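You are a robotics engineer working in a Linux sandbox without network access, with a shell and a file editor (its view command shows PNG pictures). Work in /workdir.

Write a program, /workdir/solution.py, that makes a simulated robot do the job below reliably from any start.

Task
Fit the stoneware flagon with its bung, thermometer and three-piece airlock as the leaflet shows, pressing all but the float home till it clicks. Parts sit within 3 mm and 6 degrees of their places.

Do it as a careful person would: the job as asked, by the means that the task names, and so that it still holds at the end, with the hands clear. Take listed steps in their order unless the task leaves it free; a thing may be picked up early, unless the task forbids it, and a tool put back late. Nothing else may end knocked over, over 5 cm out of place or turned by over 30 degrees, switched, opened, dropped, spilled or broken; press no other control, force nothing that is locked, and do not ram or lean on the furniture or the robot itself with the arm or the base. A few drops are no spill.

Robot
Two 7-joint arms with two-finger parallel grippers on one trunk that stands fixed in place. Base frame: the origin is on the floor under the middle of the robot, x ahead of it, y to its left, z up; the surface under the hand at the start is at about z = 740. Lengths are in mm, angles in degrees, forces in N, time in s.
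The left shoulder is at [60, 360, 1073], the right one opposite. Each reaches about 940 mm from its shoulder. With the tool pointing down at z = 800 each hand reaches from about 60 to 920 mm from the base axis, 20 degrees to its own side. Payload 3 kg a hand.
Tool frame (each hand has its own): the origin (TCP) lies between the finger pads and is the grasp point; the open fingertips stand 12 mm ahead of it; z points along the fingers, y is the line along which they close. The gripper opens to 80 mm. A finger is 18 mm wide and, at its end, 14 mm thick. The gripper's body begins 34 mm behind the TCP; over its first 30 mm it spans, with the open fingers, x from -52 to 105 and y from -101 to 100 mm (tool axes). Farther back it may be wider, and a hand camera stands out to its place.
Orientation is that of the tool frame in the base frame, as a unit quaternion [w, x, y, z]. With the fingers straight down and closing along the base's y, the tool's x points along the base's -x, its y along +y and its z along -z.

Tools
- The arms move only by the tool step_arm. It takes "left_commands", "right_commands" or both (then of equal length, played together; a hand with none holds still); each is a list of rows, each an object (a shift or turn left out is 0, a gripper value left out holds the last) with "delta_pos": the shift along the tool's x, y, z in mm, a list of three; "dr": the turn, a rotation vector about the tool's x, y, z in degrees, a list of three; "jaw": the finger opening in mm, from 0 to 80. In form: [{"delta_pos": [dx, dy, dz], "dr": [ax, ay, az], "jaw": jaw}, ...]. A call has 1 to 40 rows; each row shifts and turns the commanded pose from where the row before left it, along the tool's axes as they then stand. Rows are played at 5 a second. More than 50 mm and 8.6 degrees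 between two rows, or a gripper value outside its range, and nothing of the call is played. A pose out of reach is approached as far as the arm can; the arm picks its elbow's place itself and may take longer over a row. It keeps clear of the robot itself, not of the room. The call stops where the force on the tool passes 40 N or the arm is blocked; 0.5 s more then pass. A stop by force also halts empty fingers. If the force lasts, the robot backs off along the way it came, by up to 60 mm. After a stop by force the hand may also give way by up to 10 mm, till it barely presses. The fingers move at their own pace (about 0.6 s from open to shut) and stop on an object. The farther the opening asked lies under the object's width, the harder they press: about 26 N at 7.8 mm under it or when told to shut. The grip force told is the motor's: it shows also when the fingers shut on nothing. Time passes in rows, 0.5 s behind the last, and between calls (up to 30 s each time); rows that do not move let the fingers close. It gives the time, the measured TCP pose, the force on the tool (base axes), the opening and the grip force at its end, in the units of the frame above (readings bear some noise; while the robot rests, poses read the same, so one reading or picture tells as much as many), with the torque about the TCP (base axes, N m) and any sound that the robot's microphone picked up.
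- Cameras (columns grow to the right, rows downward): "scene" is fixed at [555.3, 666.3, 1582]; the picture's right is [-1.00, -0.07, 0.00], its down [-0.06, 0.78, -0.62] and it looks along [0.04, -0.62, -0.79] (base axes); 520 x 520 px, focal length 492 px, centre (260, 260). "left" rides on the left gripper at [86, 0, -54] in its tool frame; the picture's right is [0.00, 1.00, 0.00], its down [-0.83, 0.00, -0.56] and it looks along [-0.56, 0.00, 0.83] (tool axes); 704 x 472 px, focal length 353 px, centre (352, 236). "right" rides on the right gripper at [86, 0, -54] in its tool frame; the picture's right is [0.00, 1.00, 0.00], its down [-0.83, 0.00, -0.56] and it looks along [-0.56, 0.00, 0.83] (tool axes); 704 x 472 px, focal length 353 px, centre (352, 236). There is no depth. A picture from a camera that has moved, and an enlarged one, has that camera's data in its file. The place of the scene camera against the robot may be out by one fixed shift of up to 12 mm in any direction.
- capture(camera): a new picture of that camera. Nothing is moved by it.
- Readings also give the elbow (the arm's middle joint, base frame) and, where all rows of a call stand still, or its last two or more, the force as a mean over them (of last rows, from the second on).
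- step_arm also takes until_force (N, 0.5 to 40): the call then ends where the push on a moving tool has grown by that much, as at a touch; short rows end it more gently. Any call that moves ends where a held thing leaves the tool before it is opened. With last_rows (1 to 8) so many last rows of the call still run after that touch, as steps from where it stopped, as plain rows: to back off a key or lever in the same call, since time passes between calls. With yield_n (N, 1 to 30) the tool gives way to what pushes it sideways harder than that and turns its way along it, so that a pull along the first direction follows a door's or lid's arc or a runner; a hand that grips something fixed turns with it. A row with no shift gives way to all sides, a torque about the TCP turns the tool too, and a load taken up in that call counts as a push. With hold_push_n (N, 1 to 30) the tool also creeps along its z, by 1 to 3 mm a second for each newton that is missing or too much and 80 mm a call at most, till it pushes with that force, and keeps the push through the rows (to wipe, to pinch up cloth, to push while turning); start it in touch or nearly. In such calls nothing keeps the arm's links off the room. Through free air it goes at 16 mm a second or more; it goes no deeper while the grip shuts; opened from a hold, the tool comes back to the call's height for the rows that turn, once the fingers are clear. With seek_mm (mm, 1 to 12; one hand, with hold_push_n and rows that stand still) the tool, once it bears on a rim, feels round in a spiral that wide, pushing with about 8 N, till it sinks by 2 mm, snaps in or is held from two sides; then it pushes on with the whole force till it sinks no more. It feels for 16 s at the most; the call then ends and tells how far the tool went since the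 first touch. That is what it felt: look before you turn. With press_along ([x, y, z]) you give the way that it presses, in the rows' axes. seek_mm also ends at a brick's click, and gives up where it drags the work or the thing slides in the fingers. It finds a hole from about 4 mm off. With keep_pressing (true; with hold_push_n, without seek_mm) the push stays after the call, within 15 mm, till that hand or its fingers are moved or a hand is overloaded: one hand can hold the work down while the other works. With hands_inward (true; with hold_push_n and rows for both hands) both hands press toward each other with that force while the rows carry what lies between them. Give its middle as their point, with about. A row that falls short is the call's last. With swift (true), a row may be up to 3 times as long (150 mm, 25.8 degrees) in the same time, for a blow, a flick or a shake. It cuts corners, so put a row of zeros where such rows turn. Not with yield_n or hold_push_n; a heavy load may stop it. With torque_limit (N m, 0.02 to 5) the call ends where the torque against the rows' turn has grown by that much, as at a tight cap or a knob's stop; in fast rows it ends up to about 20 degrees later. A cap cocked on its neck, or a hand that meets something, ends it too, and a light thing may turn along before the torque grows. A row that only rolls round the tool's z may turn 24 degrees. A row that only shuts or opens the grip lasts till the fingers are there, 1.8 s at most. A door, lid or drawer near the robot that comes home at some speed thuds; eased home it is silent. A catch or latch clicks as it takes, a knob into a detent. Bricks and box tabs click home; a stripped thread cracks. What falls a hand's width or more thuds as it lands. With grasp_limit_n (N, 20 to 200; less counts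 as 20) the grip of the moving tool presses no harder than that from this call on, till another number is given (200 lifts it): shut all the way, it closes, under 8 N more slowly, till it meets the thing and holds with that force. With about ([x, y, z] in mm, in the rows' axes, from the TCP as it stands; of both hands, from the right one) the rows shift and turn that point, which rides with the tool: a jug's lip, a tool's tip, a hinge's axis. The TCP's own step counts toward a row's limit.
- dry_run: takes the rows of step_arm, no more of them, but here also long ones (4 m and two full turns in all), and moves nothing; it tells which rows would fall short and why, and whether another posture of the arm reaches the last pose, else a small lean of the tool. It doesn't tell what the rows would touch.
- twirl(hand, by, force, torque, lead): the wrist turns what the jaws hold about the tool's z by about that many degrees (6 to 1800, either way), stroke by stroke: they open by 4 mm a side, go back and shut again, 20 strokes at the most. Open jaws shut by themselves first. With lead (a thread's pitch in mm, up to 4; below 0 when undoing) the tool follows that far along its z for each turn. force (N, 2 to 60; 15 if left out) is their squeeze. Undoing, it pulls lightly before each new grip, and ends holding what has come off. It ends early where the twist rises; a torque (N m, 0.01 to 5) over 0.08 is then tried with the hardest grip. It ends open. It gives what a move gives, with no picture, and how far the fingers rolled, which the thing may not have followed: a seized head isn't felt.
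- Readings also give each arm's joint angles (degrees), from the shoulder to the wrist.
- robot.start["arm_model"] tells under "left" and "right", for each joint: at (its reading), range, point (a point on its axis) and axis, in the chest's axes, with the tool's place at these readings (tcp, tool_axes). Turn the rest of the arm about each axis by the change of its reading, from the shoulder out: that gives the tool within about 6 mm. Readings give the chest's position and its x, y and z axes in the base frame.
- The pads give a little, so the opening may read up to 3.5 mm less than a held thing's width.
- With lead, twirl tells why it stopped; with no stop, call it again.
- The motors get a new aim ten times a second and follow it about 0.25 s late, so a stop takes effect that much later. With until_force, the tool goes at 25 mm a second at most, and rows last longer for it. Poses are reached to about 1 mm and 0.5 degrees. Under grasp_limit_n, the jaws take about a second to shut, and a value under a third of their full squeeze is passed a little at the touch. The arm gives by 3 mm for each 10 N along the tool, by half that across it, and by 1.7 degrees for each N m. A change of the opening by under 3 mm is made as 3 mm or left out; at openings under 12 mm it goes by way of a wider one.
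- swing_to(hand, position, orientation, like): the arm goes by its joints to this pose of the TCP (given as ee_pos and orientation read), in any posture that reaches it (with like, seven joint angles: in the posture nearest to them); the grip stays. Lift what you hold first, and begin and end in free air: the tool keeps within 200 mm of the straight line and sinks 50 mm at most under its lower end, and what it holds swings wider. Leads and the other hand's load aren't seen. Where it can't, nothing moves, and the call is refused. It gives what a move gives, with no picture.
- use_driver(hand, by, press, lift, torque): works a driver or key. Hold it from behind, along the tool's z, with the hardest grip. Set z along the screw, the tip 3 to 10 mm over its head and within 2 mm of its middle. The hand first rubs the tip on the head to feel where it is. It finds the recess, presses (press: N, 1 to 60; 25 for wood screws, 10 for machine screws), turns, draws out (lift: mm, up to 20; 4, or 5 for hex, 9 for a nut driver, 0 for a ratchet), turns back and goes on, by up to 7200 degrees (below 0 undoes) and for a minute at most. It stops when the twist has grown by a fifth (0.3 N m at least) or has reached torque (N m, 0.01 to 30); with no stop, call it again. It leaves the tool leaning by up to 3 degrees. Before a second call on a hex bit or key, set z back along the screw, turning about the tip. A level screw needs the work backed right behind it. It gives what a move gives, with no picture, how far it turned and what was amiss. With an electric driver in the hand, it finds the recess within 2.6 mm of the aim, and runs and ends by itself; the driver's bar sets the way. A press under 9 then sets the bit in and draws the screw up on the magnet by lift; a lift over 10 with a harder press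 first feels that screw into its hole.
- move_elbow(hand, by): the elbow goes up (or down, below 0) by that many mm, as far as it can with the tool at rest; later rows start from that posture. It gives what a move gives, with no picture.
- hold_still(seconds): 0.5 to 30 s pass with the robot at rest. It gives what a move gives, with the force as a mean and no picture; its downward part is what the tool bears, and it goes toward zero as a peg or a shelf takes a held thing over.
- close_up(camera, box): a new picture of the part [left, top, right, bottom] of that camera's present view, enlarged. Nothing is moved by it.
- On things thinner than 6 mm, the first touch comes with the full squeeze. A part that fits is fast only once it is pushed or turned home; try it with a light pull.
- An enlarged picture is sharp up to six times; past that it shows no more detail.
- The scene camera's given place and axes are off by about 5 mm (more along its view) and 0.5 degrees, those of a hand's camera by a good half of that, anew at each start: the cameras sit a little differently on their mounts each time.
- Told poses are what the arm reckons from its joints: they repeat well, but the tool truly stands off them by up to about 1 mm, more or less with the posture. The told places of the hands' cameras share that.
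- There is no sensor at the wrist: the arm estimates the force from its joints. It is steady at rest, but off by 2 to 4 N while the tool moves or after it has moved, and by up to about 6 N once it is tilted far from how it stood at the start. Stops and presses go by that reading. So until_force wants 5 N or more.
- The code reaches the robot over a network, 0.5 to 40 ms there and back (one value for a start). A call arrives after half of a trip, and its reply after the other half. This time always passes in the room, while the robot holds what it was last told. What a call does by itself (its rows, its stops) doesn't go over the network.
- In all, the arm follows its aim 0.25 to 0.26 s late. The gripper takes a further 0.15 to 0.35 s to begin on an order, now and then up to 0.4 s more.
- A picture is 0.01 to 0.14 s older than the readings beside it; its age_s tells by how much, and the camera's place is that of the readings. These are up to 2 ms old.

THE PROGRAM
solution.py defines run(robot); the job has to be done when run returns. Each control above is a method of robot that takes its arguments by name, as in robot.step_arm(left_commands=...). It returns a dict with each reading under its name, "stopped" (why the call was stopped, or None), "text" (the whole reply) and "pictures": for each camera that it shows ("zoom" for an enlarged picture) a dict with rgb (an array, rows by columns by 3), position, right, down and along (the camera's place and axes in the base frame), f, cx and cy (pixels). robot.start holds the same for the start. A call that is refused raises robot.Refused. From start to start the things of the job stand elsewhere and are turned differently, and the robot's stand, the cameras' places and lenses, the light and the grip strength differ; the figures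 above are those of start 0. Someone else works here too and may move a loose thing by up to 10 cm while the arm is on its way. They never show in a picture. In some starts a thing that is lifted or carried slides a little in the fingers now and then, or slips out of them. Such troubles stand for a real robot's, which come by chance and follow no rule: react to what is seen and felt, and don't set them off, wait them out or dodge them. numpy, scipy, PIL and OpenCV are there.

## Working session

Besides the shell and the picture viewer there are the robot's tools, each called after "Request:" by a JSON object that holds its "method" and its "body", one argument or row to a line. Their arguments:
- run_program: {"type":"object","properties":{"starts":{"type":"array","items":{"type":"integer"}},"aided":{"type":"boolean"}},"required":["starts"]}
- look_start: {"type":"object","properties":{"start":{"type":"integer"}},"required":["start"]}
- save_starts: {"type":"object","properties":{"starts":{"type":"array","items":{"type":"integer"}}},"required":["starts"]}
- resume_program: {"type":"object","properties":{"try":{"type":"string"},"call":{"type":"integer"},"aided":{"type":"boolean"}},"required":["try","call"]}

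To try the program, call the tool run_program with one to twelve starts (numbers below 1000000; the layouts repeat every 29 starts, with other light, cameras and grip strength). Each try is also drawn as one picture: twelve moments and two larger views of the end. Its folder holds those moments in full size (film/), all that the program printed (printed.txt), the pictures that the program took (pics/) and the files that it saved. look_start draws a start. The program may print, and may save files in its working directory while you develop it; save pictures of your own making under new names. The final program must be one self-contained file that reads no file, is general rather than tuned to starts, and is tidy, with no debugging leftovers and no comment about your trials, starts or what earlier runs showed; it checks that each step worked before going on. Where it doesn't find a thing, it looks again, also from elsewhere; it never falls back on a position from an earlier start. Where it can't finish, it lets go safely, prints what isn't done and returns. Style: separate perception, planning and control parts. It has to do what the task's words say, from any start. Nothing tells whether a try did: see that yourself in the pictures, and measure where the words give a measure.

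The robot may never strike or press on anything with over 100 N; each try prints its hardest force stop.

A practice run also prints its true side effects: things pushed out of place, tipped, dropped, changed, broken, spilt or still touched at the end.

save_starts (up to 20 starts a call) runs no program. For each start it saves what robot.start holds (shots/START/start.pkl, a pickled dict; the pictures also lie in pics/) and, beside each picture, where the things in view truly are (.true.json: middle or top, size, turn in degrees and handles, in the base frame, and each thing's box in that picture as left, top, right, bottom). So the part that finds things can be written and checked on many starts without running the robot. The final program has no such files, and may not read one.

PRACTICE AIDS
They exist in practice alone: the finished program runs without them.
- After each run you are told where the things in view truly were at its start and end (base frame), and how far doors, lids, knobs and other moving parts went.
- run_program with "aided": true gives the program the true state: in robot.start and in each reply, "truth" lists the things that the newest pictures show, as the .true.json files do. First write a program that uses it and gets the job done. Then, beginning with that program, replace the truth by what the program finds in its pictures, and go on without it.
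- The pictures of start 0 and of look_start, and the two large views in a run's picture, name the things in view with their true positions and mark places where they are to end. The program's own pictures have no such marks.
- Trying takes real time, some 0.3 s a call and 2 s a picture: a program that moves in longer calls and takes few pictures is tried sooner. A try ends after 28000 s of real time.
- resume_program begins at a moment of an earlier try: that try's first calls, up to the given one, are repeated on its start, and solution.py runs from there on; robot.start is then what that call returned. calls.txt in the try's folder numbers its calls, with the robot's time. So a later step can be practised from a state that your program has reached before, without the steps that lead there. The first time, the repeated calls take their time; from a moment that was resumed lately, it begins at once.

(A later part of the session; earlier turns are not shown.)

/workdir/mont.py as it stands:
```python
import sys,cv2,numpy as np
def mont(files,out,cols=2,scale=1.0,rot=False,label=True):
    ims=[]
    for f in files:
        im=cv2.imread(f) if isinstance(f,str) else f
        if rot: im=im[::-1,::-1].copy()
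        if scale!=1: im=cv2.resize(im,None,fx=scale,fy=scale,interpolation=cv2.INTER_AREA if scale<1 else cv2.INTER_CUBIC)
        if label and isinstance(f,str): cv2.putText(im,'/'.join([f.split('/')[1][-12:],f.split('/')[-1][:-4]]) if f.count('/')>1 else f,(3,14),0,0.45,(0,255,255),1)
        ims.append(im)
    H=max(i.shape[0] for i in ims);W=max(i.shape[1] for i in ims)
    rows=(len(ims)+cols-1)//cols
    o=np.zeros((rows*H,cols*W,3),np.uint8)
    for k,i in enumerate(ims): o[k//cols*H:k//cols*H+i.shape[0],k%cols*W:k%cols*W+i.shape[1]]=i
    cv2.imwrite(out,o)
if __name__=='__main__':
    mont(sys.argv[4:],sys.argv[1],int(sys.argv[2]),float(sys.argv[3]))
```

```bash
cd /workdir && ls runs/051_start290015/pics/*.png | xargs -n1 basename | awk -F_ '$1>320 && $1<520' | tr '\n' ' '; echo; awk '$1>285 && $1<440' runs/051_start290015/calls.txt | awk '{printf "%s:%s:%s ", $1,$2,substr($4,1,5)}'
```

```text
321_zoom.png 323_zoom.png 327_zoom.png 334_left.png 335_zoom.png 343_left.png 344_zoom.png 348_zoom.png 350_zoom.png 354_zoom.png 362_right.png 363_zoom.png 368_left.png 369_zoom.png 380_left.png 381_zoom.png 385_zoom.png 387_zoom.png 401_right.png 402_zoom.png 406_left.png 407_zoom.png 412_right.png 413_zoom.png 418_left.png 419_zoom.png 420_zoom.png 425_right.png 426_zoom.png 427_zoom.png 432_left.png 433_zoom.png 434_zoom.png 438_right.png 439_zoom.png 443_left.png 444_zoom.png 445_zoom.png 450_right.png 451_zoom.png 452_zoom.png 456_left.png 457_zoom.png 458_zoom.png 463_right.png 464_zoom.png 468_left.png 469_zoom.png 473_right.png 474_zoom.png 478_left.png 479_zoom.png 485_right.png 486_zoom.png 490_left.png 491_zoom.png 492_zoom.png 497_right.png 498_zoom.png 499_zoom.png 504_left.png 505_zoom.png 509_right.png 510_zoom.png 514_left.png 515_zoom.png 516_zoom.png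 
286:365.0:close 287:365.9:step_ 288:367.4:step_ 289:368.5:step_ 290:368.6:close 291:369.2:dry_r 292:371.9:step_ 293:373.4:hold_ 294:373.5:dry_r 295:376.0:step_ 296:376.0:captu 297:376.5:close 298:379.2:step_ 299:380.9:step_ 300:381.5:dry_r 301:383.9:step_ 302:387.2:step_ 303:388.1:move_ 304:389.6:step_ 305:389.6:captu 306:389.7:close 307:390.7:step_ 308:395.6:step_ 309:395.6:close 310:397.4:step_ 311:397.4:close 312:398.2:step_ 313:399.8:step_ 314:400.9:step_ 315:401.0:close 316:401.5:dry_r 317:403.3:step_ 318:404.8:hold_ 319:406.0:step_ 320:408.3:step_ 321:408.3:dry_r 322:410.9:step_ 323:410.9:captu 324:411.2:close 325:415.0:step_ 326:415.0:dry_r 327:418.6:step_ 328:418.6:captu 329:419.1:close 330:422.8:step_ 331:424.5:step_ 332:426.4:dry_r 333:430.9:step_ 334:433.9:step_ 335:436.0:step_ 336:441.8:step_ 337:442.6:move_ 338:444.1:step_ 339:444.2:captu 340:444.2:close 341:446.1:step_ 342:447.6:step_ 343:455.2:step_ 344:455.2:close 345:456.9:step_ 346:456.9:close 347:457.8:step_ 348:459.6:step_ 349:460.7:step_ 350:460.8:dry_r 351:463.4:step_ 352:465.1:step_ 353:468.0:step_ 354:472.0:step_ 355:473.5:hold_ 356:476.7:step_ 357:476.7:dry_r 358:480.3:step_ 359:480.3:captu 360:480.5:close 361:485.6:step_ 362:485.6:dry_r 363:488.4:step_ 364:488.4:captu 365:488.6:close 366:492.3:step_ 367:492.4:dry_r 368:495.1:step_ 369:495.1:captu 370:495.3:close 371:499.0:step_ 372:499.1:dry_r 373:503.2:step_ 374:504.1:step_ 375:504.2:captu 376:504.7:close 377:508.0:close 378:512.2:step_ 379:512.3:dry_r 380:516.4:step_ 381:517.4:step_ 382:517.4:captu 383:518.0:close 384:519.6:close 385:524.2:step_ 386:524.2:dry_r 387:526.8:step_ 388:526.8:captu 389:527.1:close 390:527.3:close 391:531.2:step_ 392:531.2:dry_r 393:533.8:step_ 394:533.8:captu 395:534.1:close 396:538.2:step_ 397:538.2:dry_r 398:544.8:step_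 399:544.8:captu 400:545.1:close 401:548.5:close 402:555.2:step_ 403:555.3:dry_r 404:562.0:step_ 405:562.0:captu 406:562.5:close 407:566.5:close 408:573.7:step_ 409:573.8:dry_r 410:576.3:step_ 411:576.3:captu 412:576.8:close 413:576.9:close 414:581.1:step_ 415:581.2:dry_r 416:583.7:step_ 417:583.8:captu 418:584.0:close 419:587.8:step_ 420:587.9:dry_r 421:591.4:step_ 422:591.4:captu 423:591.8:close 424:597.5:step_ 425:597.6:dry_r 426:601.1:step_ 427:601.1:captu 428:601.3:close 429:606.6:step_ 430:606.6:dry_r 431:609.3:step_ 432:609.4:captu 433:609.5:close 434:613.2:step_ 435:614.1:step_ 436:614.1:dry_r 437:616.9:step_ 438:616.9:captu 439:617.1:close 
```

View /workdir/runs/051_start290015/film.png

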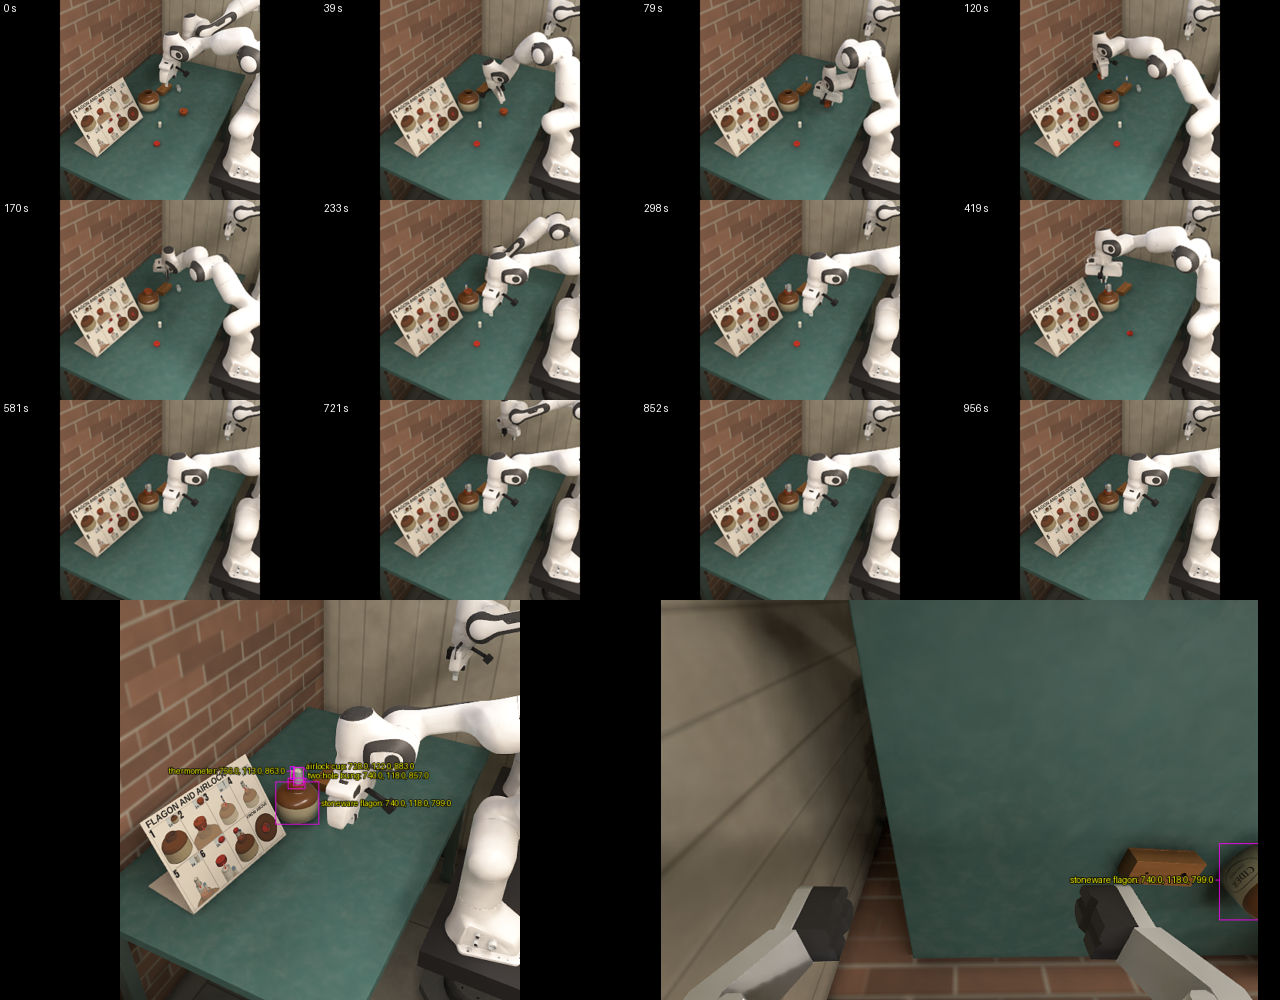

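```bash
cd /workdir && p=runs/051_start290015/pics && python3 mont.py v/u15.png 4 0.5 $p/323_zoom.png $p/327_zoom.png $p/335_zoom.png $p/350_zoom.png $p/354_zoom.png $p/368_left.png $p/369_zoom.png $p/380_left.png $p/381_zoom.png $p/385_zoom.png $p/387_zoom.png $p/406_left.png; for n in 323 327 350 354 381 385 387; do cut -c1-150 $p/${n}_zoom.json; echo; done
```

```text
{"position": [431.4, 444.6, 810.7], "right": [0.2593, 0.9658, 0.0028], "down": [0.7971, -0.2156, 0.564], "along": [0.5453, -0.144, -0.8257], "f": 880.

{"position": [431.6, 443.8, 837.4], "right": [0.2585, 0.966, -0.0028], "down": [0.8008, -0.2127, 0.56], "along": [0.5403, -0.147, -0.8285], "f": 765.1

{"position": [451.0, 410.6, 810.8], "right": [0.4985, 0.8669, -0.0006], "down": [0.7188, -0.4129, 0.5593], "along": [0.4846, -0.2793, -0.829], "f": 87

{"position": [450.4, 410.7, 838.1], "right": [0.4981, 0.8671, -0.0011], "down": [0.7194, -0.4125, 0.5589], "along": [0.4842, -0.2792, -0.8293], "f": 7

{"position": [539.5, 397.0, 928.5], "right": [-0.8659, 0.5002, -0.0004], "down": [0.4684, 0.8105, -0.3518], "along": [-0.1757, -0.3048, -0.9361], "f":

{"position": [482.4, 303.6, 884.2], "right": [-0.866, 0.5, -0.0006], "down": [0.4678, 0.8098, -0.3542], "along": [-0.1766, -0.3071, -0.9352], "f": 985

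{"position": [482.0, 303.6, 861.9], "right": [-0.8658, 0.5004, -0.0008], "down": [0.4681, 0.8094, -0.3545], "along": [-0.1767, -0.3073, -0.9351], "f":
```

View /workdir/v/u15.png

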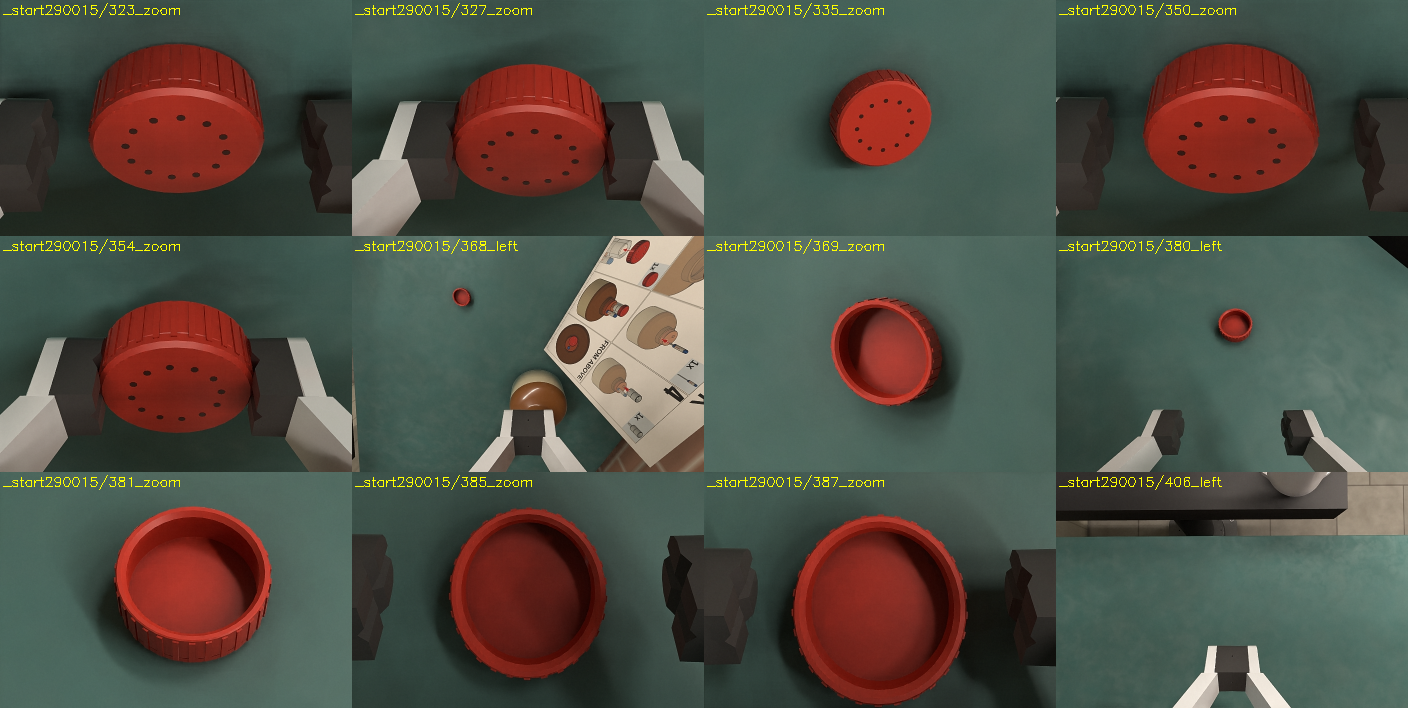

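```bash
cd /workdir && for r in 034_start41 038_start76; do echo == $r; grep -n -E "PRINT cap|PLAN (pick_to|set_down).*|left the tool" runs/$r/log.txt | awk -F'[][]' '{print}' | grep -A12 "pick_to_fit ('cap'" | head -8 | cut -c1-230; done; echo; grep -l "PLAN set_down_held" runs/0[34]*/log.txt | tr '\n' ' '; f=$(grep -l "PLAN set_down_held" runs/04*/log.txt | head -1); echo $f; grep -B3 -A9 "PLAN set_down_held" $f | head -40 | cut -c1-150
```

```text
== 034_start41
253:[246 t314] PLAN pick_to_fit ('cap', False) (np.float64(1.7), 'right', array([464.7,  93.5, 753.5,  75. ,   0. ]), 'theta', 0, 'short', 0) 1.2s
268:[261 t339]   step r 9 [468.4  91.2 951. ] F [-0.7  0.5 -2.4] w 26.7 J [ 28  19  21 113  -8  49 -22] el [ 202 -251 1346] ['heard: thud', 'stopped in row 9 (right hand): the held thing left the tool; the commanded pose is now th
269:[261 t339] PRINT cap: the right hand did not arrive (stopped in row 9 (right hand): the held thing left the tool; the commanded pose is now the measured one)
274:[263 t343] PRINT cap: the cap slipped out of the fingers
334:[332 t471] PLAN pick_to_fit ('cap', False) (np.float64(3.9), 'right', array([ 693.9, -263.4,  795. ,   36. ,    0. ]), 'theta', 79, 'short', 0) 0.9s
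342:[338 t479] PRINT cap: the cap is not where it was
404:[409 t611] PLAN pick_to_fit ('cap', False) None 0.0s
406:[410 t611] PLAN pick_to_move ('cap', False) (np.float64(6.9), 'right', array([ 702.3, -256.8,  791.4,   36.1,   15. ]), 'theta', -86, 'short', 0) 0.5s
== 038_start76
274:[264 t330] PLAN pick_to_fit ('cap', False) (np.float64(2.4), 'right', array([562.5, 203.4, 755.4,  75. , -15. ]), 'theta', -15, 'short', 0) 1.1s
292:[282 t360]   step r 12 [ 687.    54.2 1074.8] F [-0.3 -0.9  1.3] w 0.0 J [ 17  33  19  76   0  61 -42] el [ 278 -264 1296] ['heard: thud, thud', 'stopped in row 12 (right hand): the held thing left the tool; the commanded pose
293:[282 t360] PRINT cap: the cap slipped out of the fingers
348:[346 t475] PRINT cap: not found: cap
404:[411 t595] PRINT cap: not found: cap
459:[475 t713] PRINT cap: not found: cap
515:[540 t834] PRINT cap: not found: cap

runs/030_start16/log.txt runs/030_start17/log.txt runs/031_start16/log.txt runs/031_start17/log.txt runs/034_start31/log.txt runs/036_start60/log.txt runs/039_start74/log.txt runs/042_start89/log.txt runs/043_start118/log.txt runs/042_start89/log.txt
[146 t168]   step r 3 [755.8 -76.4 788.9] F [0.9 0.2 0.4] w 30.8 J [ 19  58   5  70  -6  52 -28] el [ 353 -253 1169] 
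[146 t168] PLAN place_held ('right',) None 0.0s
[147 t168]   dry 3 every row is in reach
[147 t168] PLAN set_down_held ('right',) (np.float64(4.6), 'right', array([440. ,  60. , 760.6,  47.9,  -0.3]), 'theta', -90, 'short', 0.0) 0.1s
[148 t170]   step r 9 [756.1 -76.9 953.9] F [-0.6  1.1  1.1] w 30.8 J [ 18  45   6  69  -5  67 -28] el [ 324 -265 1240] 
[149 t174]   step r 17 [440.1  60.8 952.3] F [ 1.3 -1.5 -0.5] w 30.8 J [ 33  12  15 122  -4  46   3] el [ 168 -263 1366] 
[150 t182]   step r 9 [441.1  59.9 785.9] F [-0.7  0.3 -0.5] w 30.8 J [ 36  32  10 122 -12  26   8] el [ 240 -208 1299] 
[151 t185]   step r 13 [438.8  59.6 759.2] F [-0.1 -1.7  2.9] w 30.8 J [ 38  35   9 122 -13  24   9] el [ 250 -198 1284] ["stopped in row 12 (right ha
[152 t186]   step r 3 [438.8  59.6 759.1] F [ 0.2 -1.5  1.7] w 41.8 J [ 38  35   9 122 -13  24   9] el [ 250 -198 1284] 
[153 t188]   step r 9 [439.3  60.1 879.1] F [ 0.   0.7 -0.7] w 41.8 J [ 34  20  14 124  -8  37   6] el [ 200 -242 1343] 
[154 t190]   step r 3 [439.3  60.1 879.1] F [-0.2  0.8 -0.8] w 79.6 J [ 34  20  14 124  -8  37   6] el [ 200 -242 1343] 
[156 t190] search cup True shares [0.92, 0.54, 0.12, 0.09] n 249 [425.3  47.6 756. ] ERR [ 0.3 -0.4 -0. ] tilt 90.8/90 
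[156 t190] ATTEMPT cup
```

Request:
{"method": "run_program", "body": {
  "starts": [580000,580001,580002,580003,580004,580007,580008,580009,580010,580012,580021,580028],
  "aided": false
}}

```text
start 580000: the program ran to its end; ended at 366 s after 303 calls; force stops 0; side effects: none; picture: runs/052_start580000/film.png
truly, at the start (base frame, mm): stoneware flagon middle [636.0, -10.0, 799.0], turned -31.0 degrees; airlock float middle [776.0, -110.0, 759.0], turned -88.0 degrees; two-hole bung middle [518.0, 187.0, 755.0], turned 42.0 degrees; thermometer middle [788.0, -262.0, 800.0], turned -120.0 degrees; airlock cup middle [668.0, -186.0, 756.0], turned 139.0 degrees; airlock cap middle [629.0, 372.0, 747.0], turned 54.0 degrees; oak block middle [806.0, -230.0, 758.0], turned -120.0 degrees; leaflet middle [930.0, 182.0, 873.0], turned -107.0 degrees
truly, at the end (base frame, mm): stoneware flagon middle [567.0, 32.0, 799.0], turned -31.0 degrees; airlock float middle [572.0, 20.0, 900.0], turned -27.0 degrees; two-hole bung middle [567.0, 32.0, 857.0], turned 118.0 degrees; thermometer middle [559.0, 47.0, 863.0], turned -123.0 degrees; airlock cup middle [573.0, 21.0, 883.0], turned -45.0 degrees; airlock cap middle [573.0, 21.0, 919.0], turned 39.0 degrees
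bung: the right hand did not arrive (stopped in row 2 (right hand): the force on the tool changed by as much as was asked; the commanded pose now lies on the row's line, as far along as the tool got)
All parts are fitted.

start 580001: the program ran to its end; ended at 341 s after 283 calls; force stops 0; side effects: none; picture: runs/052_start580001/film.png
truly, at the start (base frame, mm): stoneware flagon middle [701.0, -81.0, 799.0], turned 74.0 degrees; airlock float middle [390.0, 30.0, 759.0], turned -40.0 degrees; two-hole bung middle [701.0, 174.0, 755.0], turned 178.0 degrees; thermometer middle [739.0, -358.0, 800.0], turned -104.0 degrees; airlock cup middle [522.0, -120.0, 756.0], turned -17.0 degrees; airlock cap middle [556.0, 22.0, 747.0], turned -113.0 degrees; oak block middle [747.0, -322.0, 758.0], turned -104.0 degrees; leaflet middle [936.0, 142.0, 873.0], turned -98.0 degrees
truly, at the end (base frame, mm): stoneware flagon middle [701.0, -80.0, 799.0], turned 74.0 degrees; two-hole bung middle [701.0, -80.0, 857.0], turned -92.0 degrees; thermometer middle [700.0, -97.0, 863.0], turned -103.0 degrees; airlock cup middle [701.0, -68.0, 883.0], turned 106.0 degrees; airlock cap middle [701.0, -68.0, 919.0], turned -114.0 degrees
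All parts are fitted.

start 580002: the program ran to its end; ended at 673 s after 469 calls; force stops 0; side effects: none; picture: runs/052_start580002/film.png
truly, at the start (base frame, mm): stoneware flagon middle [604.0, 107.0, 799.0], turned -111.0 degrees; airlock float middle [679.0, 246.0, 759.0], turned -51.0 degrees; two-hole bung middle [641.0, 317.0, 755.0], turned 18.0 degrees; thermometer middle [626.0, -114.0, 800.0], turned -77.0 degrees; airlock cup middle [746.0, -91.0, 756.0], turned -38.0 degrees; airlock cap middle [565.0, 418.0, 747.0], turned 9.0 degrees; oak block middle [617.0, -78.0, 758.0], turned -77.0 degrees
truly, at the end (base frame, mm): stoneware flagon middle [604.0, 107.0, 799.0], turned -111.0 degrees; two-hole bung middle [604.0, 107.0, 857.0], turned 50.0 degrees; thermometer middle [615.0, 120.0, 863.0], turned -78.0 degrees; airlock cup middle [596.0, 98.0, 883.0], turned -115.0 degrees; airlock cap middle [596.0, 98.0, 919.0], turned 66.0 degrees
bung: the bung is no longer under the fingers
cap: the cap slipped out of the fingers
cap: the cap has moved
All parts are fitted.

start 580003: the program ran to its end; ended at 330 s after 275 calls; force stops 0; side effects: none; picture: runs/052_start580003/film.png
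truly, at the start (base frame, mm): stoneware flagon middle [498.0, 5.0, 799.0], turned -89.0 degrees; airlock float middle [787.0, 137.0, 759.0], turned 161.0 degrees; two-hole bung middle [691.0, 85.0, 755.0], turned 112.0 degrees; thermometer middle [671.0, -217.0, 800.0], turned -73.0 degrees; airlock cup middle [547.0, -260.0, 756.0], turned 20.0 degrees; airlock cap middle [566.0, 250.0, 747.0], turned 115.0 degrees; oak block middle [660.0, -182.0, 758.0], turned -73.0 degrees; leaflet middle [941.0, 123.0, 873.0], turned -87.0 degrees
truly, at the end (base frame, mm): stoneware flagon middle [498.0, 5.0, 799.0], turned -89.0 degrees; airlock float middle [508.0, 10.0, 900.0], turned 161.0 degrees; two-hole bung middle [498.0, 5.0, 857.0], turned -152.0 degrees; thermometer middle [483.0, -3.0, 863.0], turned -79.0 degrees; airlock cup middle [508.0, 11.0, 883.0], turned 44.0 degrees; airlock cap middle [508.0, 11.0, 919.0], turned 131.0 degrees
All parts are fitted.

start 580004: the program ran to its end; ended at 331 s after 273 calls; force stops 0; side effects: none; picture: runs/052_start580004/film.png
truly, at the start (base frame, mm): stoneware flagon middle [467.0, 16.0, 799.0], turned 89.0 degrees; airlock float middle [628.0, 233.0, 759.0], turned 16.0 degrees; two-hole bung middle [707.0, 84.0, 755.0], turned -81.0 degrees; thermometer middle [603.0, -287.0, 800.0], turned -116.0 degrees; airlock cup middle [725.0, -188.0, 756.0], turned 171.0 degrees; airlock cap middle [805.0, -36.0, 747.0], turned -94.0 degrees; oak block middle [618.0, -253.0, 758.0], turned -116.0 degrees
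truly, at the end (base frame, mm): stoneware flagon middle [467.0, 16.0, 799.0], turned 89.0 degrees; airlock float middle [478.0, 12.0, 900.0], turned 16.0 degrees; two-hole bung middle [467.0, 16.0, 857.0], turned 159.0 degrees; thermometer middle [451.0, 22.0, 863.0], turned -117.0 degrees; airlock cup middle [478.0, 12.0, 883.0], turned -16.0 degrees; airlock cap middle [478.0, 12.0, 919.0], turned -108.0 degrees
All parts are fitted.

start 580007: the program ran to its end; ended at 456 s after 348 calls; force stops 0; side effects: none; picture: runs/052_start580007/film.png
truly, at the start (base frame, mm): stoneware flagon middle [719.0, 209.0, 799.0], turned 7.0 degrees; airlock float middle [691.0, -214.0, 759.0], turned 172.0 degrees; two-hole bung middle [502.0, 20.0, 755.0], turned 83.0 degrees; thermometer middle [762.0, -315.0, 800.0], turned -103.0 degrees; airlock cup middle [705.0, -467.0, 756.0], turned -1.0 degrees; airlock cap middle [561.0, 231.0, 747.0], turned 14.0 degrees; oak block middle [769.0, -279.0, 758.0], turned -103.0 degrees
truly, at the end (base frame, mm): stoneware flagon middle [718.0, 209.0, 799.0], turned 7.0 degrees; airlock float middle [716.0, 198.0, 900.0], turned 157.0 degrees; two-hole bung middle [718.0, 209.0, 857.0], turned 82.0 degrees; thermometer middle [720.0, 226.0, 863.0], turned -34.0 degrees; airlock cup middle [716.0, 198.0, 883.0], turned -92.0 degrees; airlock cap middle [716.0, 198.0, 919.0], turned -35.0 degrees
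thermometer: the thermometer slipped out of the fingers
All parts are fitted.

start 580008: the program ran to its end; ended at 333 s after 282 calls; force stops 0; side effects: none; picture: runs/052_start580008/film.png
truly, at the start (base frame, mm): stoneware flagon middle [730.0, 56.0, 799.0], turned -180.0 degrees; airlock float middle [621.0, 139.0, 759.0], turned -120.0 degrees; two-hole bung middle [709.0, 225.0, 755.0], turned -86.0 degrees; thermometer middle [769.0, -204.0, 800.0], turned -62.0 degrees; airlock cup middle [678.0, -130.0, 756.0], turned -166.0 degrees; airlock cap middle [564.0, 211.0, 747.0], turned 164.0 degrees; oak block middle [751.0, -171.0, 758.0], turned -62.0 degrees; leaflet middle [942.0, 282.0, 873.0], turned -93.0 degrees
truly, at the end (base frame, mm): stoneware flagon middle [730.0, 56.0, 799.0], turned -180.0 degrees; airlock float middle [727.0, 43.0, 900.0], turned -135.0 degrees; two-hole bung middle [730.0, 56.0, 857.0], turned 72.0 degrees; thermometer middle [735.0, 72.0, 863.0], turned -64.0 degrees; airlock cup middle [726.0, 45.0, 883.0], turned -107.0 degrees; airlock cap middle [726.0, 45.0, 919.0], turned 141.0 degrees
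All parts are fitted.

start 580009: the program ran to its end; ended at 326 s after 271 calls; force stops 0; side effects: none; picture: runs/052_start580009/film.png
truly, at the start (base frame, mm): stoneware flagon middle [721.0, -22.0, 799.0], turned 147.0 degrees; airlock float middle [543.0, 292.0, 759.0], turned -31.0 degrees; two-hole bung middle [686.0, 190.0, 755.0], turned -79.0 degrees; thermometer middle [773.0, -245.0, 800.0], turned -97.0 degrees; airlock cup middle [543.0, 32.0, 756.0], turned 162.0 degrees; airlock cap middle [760.0, 169.0, 747.0], turned 98.0 degrees; oak block middle [777.0, -208.0, 758.0], turned -97.0 degrees
truly, at the end (base frame, mm): stoneware flagon middle [720.0, -18.0, 799.0], turned 148.0 degrees; airlock float middle [716.0, -6.0, 900.0], turned -1.0 degrees; two-hole bung middle [720.0, -18.0, 857.0], turned -77.0 degrees; thermometer middle [724.0, -35.0, 863.0], turned -93.0 degrees; airlock cup middle [717.0, -7.0, 883.0], turned 120.0 degrees; airlock cap middle [717.0, -7.0, 919.0], turned 53.0 degrees
All parts are fitted.

start 580010: the program ran to its end; ended at 355 s after 290 calls; force stops 0; side effects: none; picture: runs/052_start580010/film.png
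truly, at the start (base frame, mm): stoneware flagon middle [695.0, -138.0, 799.0], turned 92.0 degrees; airlock float middle [804.0, -133.0, 759.0], turned -80.0 degrees; two-hole bung middle [655.0, -10.0, 755.0], turned 16.0 degrees; thermometer middle [863.0, -282.0, 800.0], turned -61.0 degrees; airlock cup middle [705.0, -407.0, 756.0], turned 84.0 degrees; airlock cap middle [667.0, 249.0, 747.0], turned 114.0 degrees
truly, at the end (base frame, mm): stoneware flagon middle [694.0, -137.0, 799.0], turned 93.0 degrees; airlock float middle [694.0, -149.0, 900.0], turned -118.0 degrees; two-hole bung middle [694.0, -137.0, 857.0], turned 92.0 degrees; thermometer middle [693.0, -120.0, 863.0], turned -19.0 degrees; airlock cup middle [694.0, -149.0, 883.0], turned -73.0 degrees; airlock cap middle [694.0, -149.0, 919.0], turned 114.0 degrees
All parts are fitted.

start 580012: the program ran to its end; ended at 344 s after 281 calls; force stops 0; side effects: none; picture: runs/052_start580012/film.png
truly, at the start (base frame, mm): stoneware flagon middle [681.0, 75.0, 799.0], turned 100.0 degrees; airlock float middle [558.0, 148.0, 759.0], turned 31.0 degrees; two-hole bung middle [708.0, 282.0, 755.0], turned 69.0 degrees; thermometer middle [709.0, -239.0, 800.0], turned -54.0 degrees; airlock cup middle [820.0, -219.0, 756.0], turned -72.0 degrees; airlock cap middle [469.0, 91.0, 747.0], turned -161.0 degrees; oak block middle [686.0, -209.0, 758.0], turned -54.0 degrees
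truly, at the end (base frame, mm): stoneware flagon middle [682.0, 75.0, 799.0], turned 100.0 degrees; airlock float middle [681.0, 63.0, 900.0], turned 1.0 degrees; two-hole bung middle [682.0, 75.0, 857.0], turned 84.0 degrees; thermometer middle [683.0, 92.0, 863.0], turned -54.0 degrees; airlock cup middle [680.0, 63.0, 883.0], turned -76.0 degrees; airlock cap middle [680.0, 63.0, 919.0], turned -161.0 degrees
All parts are fitted.

start 580021: the program ran to its end; ended at 334 s after 277 calls; force stops 0; side effects: none; picture: runs/052_start580021/film.png
truly, at the start (base frame, mm): stoneware flagon middle [656.0, 131.0, 799.0], turned -107.0 degrees; airlock float middle [842.0, 106.0, 759.0], turned -36.0 degrees; two-hole bung middle [614.0, 277.0, 755.0], turned -69.0 degrees; thermometer middle [672.0, -190.0, 800.0], turned -124.0 degrees; airlock cup middle [587.0, -92.0, 756.0], turned -129.0 degrees; airlock cap middle [631.0, -15.0, 747.0], turned -152.0 degrees; oak block middle [692.0, -159.0, 758.0], turned -124.0 degrees
truly, at the end (base frame, mm): stoneware flagon middle [656.0, 131.0, 799.0], turned -107.0 degrees; airlock float middle [653.0, 118.0, 900.0], turned -67.0 degrees; two-hole bung middle [656.0, 131.0, 857.0], turned 75.0 degrees; thermometer middle [661.0, 147.0, 863.0], turned -123.0 degrees; airlock cup middle [653.0, 119.0, 883.0], turned -148.0 degrees; airlock cap middle [653.0, 119.0, 919.0], turned -167.0 degrees
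All parts are fitted.

start 580028: the program ran to its end; ended at 356 s after 290 calls; force stops 0; side effects: none; picture: runs/052_start580028/film.png
truly, at the start (base frame, mm): stoneware flagon middle [524.0, -18.0, 799.0], turned -112.0 degrees; airlock float middle [614.0, 140.0, 759.0], turned 21.0 degrees; two-hole bung middle [735.0, 155.0, 755.0], turned 177.0 degrees; thermometer middle [678.0, -344.0, 800.0], turned -102.0 degrees; airlock cup middle [675.0, -149.0, 756.0], turned -4.0 degrees; airlock cap middle [762.0, -50.0, 747.0], turned -118.0 degrees; oak block middle [685.0, -308.0, 758.0], turned -102.0 degrees
truly, at the end (base frame, mm): stoneware flagon middle [523.0, -18.0, 799.0], turned -112.0 degrees; airlock float middle [523.0, -29.0, 900.0], turned 7.0 degrees; two-hole bung middle [523.0, -18.0, 857.0], turned 86.0 degrees; thermometer middle [525.0, -1.0, 863.0], turned -102.0 degrees; airlock cup middle [523.0, -30.0, 883.0], turned -75.0 degrees; airlock cap middle [523.0, -30.0, 919.0], turned -72.0 degrees
cap: the cap is no longer under the fingers
All parts are fitted.
```

```bash
cd /workdir && md5sum solution.py && ls runs | tail -40 && ls runs/052_start580000 runs/052_start580000/film && ls runs/052_start580000/pics | head -80 && cat runs/052_start580000/printed.txt
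```

```text
cd0eef180c15765a8bae5137c4f32af2  solution.py
048_start13013
048_start14014
049_start290000
049_start290001
049_start290002
049_start290003
049_start290004
049_start290005
049_start290006
049_start290008
049_start290009
049_start290010
049_start290011
049_start290012
050_start290013
050_start290014
051_start290015
051_start290016
051_start290017
051_start290018
051_start290019
051_start290020
051_start290022
051_start290023
051_start290024
051_start290025
051_start290026
051_start290027
052_start580000
052_start580001
052_start580002
052_start580003
052_start580004
052_start580007
052_start580008
052_start580009
052_start580010
052_start580012
052_start580021
052_start580028
runs/052_start580000:
calls.txt
film
film.png
pics
printed.txt
solution.py

runs/052_start580000/film:
00_0s.png
01_17s.png
02_43s.png
03_68s.png
04_94s.png
05_111s.png
06_139s.png
07_169s.png
08_216s.png
09_252s.png
10_316s.png
11_366s.png
000_left.json
000_left.png
000_right.json
000_right.png
000_scene.json
000_scene.png
007_zoom.json
007_zoom.png
008_zoom.json
008_zoom.png
011_zoom.json
011_zoom.png
012_zoom.json
012_zoom.png
013_left.json
013_left.png
014_zoom.json
014_zoom.png
015_zoom.json
015_zoom.png
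016_zoom.json
016_zoom.png
017_zoom.json
017_zoom.png
018_zoom.json
018_zoom.png
019_zoom.json
019_zoom.png
020_zoom.json
020_zoom.png
022_zoom.json
022_zoom.png
023_zoom.json
023_zoom.png
024_zoom.json
024_zoom.png
025_zoom.json
025_zoom.png
026_zoom.json
026_zoom.png
032_zoom.json
032_zoom.png
033_zoom.json
033_zoom.png
036_zoom.json
036_zoom.png
037_zoom.json
037_zoom.png
038_right.json
038_right.png
039_zoom.json
039_zoom.png
040_zoom.json
040_zoom.png
048_right.json
048_right.png
049_zoom.json
049_zoom.png
054_zoom.json
054_zoom.png
067_right.json
067_right.png
068_zoom.json
068_zoom.png
072_zoom.json
072_zoom.png
074_zoom.json
074_zoom.png
079_zoom.json
079_zoom.png
085_right.json
085_right.png
086_zoom.json
086_zoom.png
087_zoom.json
087_zoom.png
088_zoom.json
088_zoom.png
089_zoom.json
089_zoom.png
bung: the right hand did not arrive (stopped in row 2 (right hand): the force on the tool changed by as much as was asked; the commanded pose now lies on the row's line, as far along as the tool got)
All parts are fitted.
```

```bash
cd /workdir && head -70 runs/052_start580000/calls.txt | cut -c1-260
```

```text
1 3.0 s step_arm
2 5.7 s step_arm
3 5.7 s dry_run
4 8.2 s step_arm
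5 10.2 s step_arm
6 10.2 s close_up
7 10.2 s close_up
8 12.1 s step_arm
9 12.1 s close_up
10 12.2 s close_up
11 12.3 s capture
12 12.7 s close_up
13 12.8 s close_up
14 13.3 s close_up
15 13.8 s close_up
16 14.7 s close_up
17 15.4 s close_up
18 17.3 s close_up
19 17.6 s close_up
20 17.7 s close_up
21 20.0 s close_up
22 20.1 s close_up
23 20.3 s close_up
24 23.0 s step_arm
25 23.0 s dry_run
26 25.5 s step_arm
27 27.4 s step_arm
28 27.5 s close_up
29 27.5 s close_up
30 29.2 s step_arm
31 29.2 s close_up
32 29.2 s close_up
33 29.4 s capture
34 31.5 s close_up
35 33.8 s close_up
36 36.5 s step_arm
37 37.2 s dry_run
38 42.8 s step_arm
39 43.9 s move_elbow
40 45.0 s step_arm
41 45.0 s capture
42 45.1 s close_up
43 46.1 s step_arm
44 47.0 s step_arm
45 51.2 s step_arm
46 51.2 s close_up
47 53.2 s step_arm
48 54.7 s step_arm
49 60.2 s step_arm
50 61.4 s move_elbow
51 62.2 s move_elbow
52 62.9 s dry_run
53 68.5 s step_arm
54 69.4 s step_arm
55 70.5 s move_elbow
56 71.6 s step_arm
57 71.6 s capture
58 71.6 s close_up
59 72.6 s step_arm
60 76.8 s step_arm
61 76.8 s close_up
62 78.6 s step_arm
63 78.6 s close_up
64 79.4 s step_arm
65 81.3 s step_arm
66 82.4 s step_arm
67 82.4 s close_up
68 83.1 s dry_run
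69 84.8 s step_arm
70 88.5 s step_arm
```

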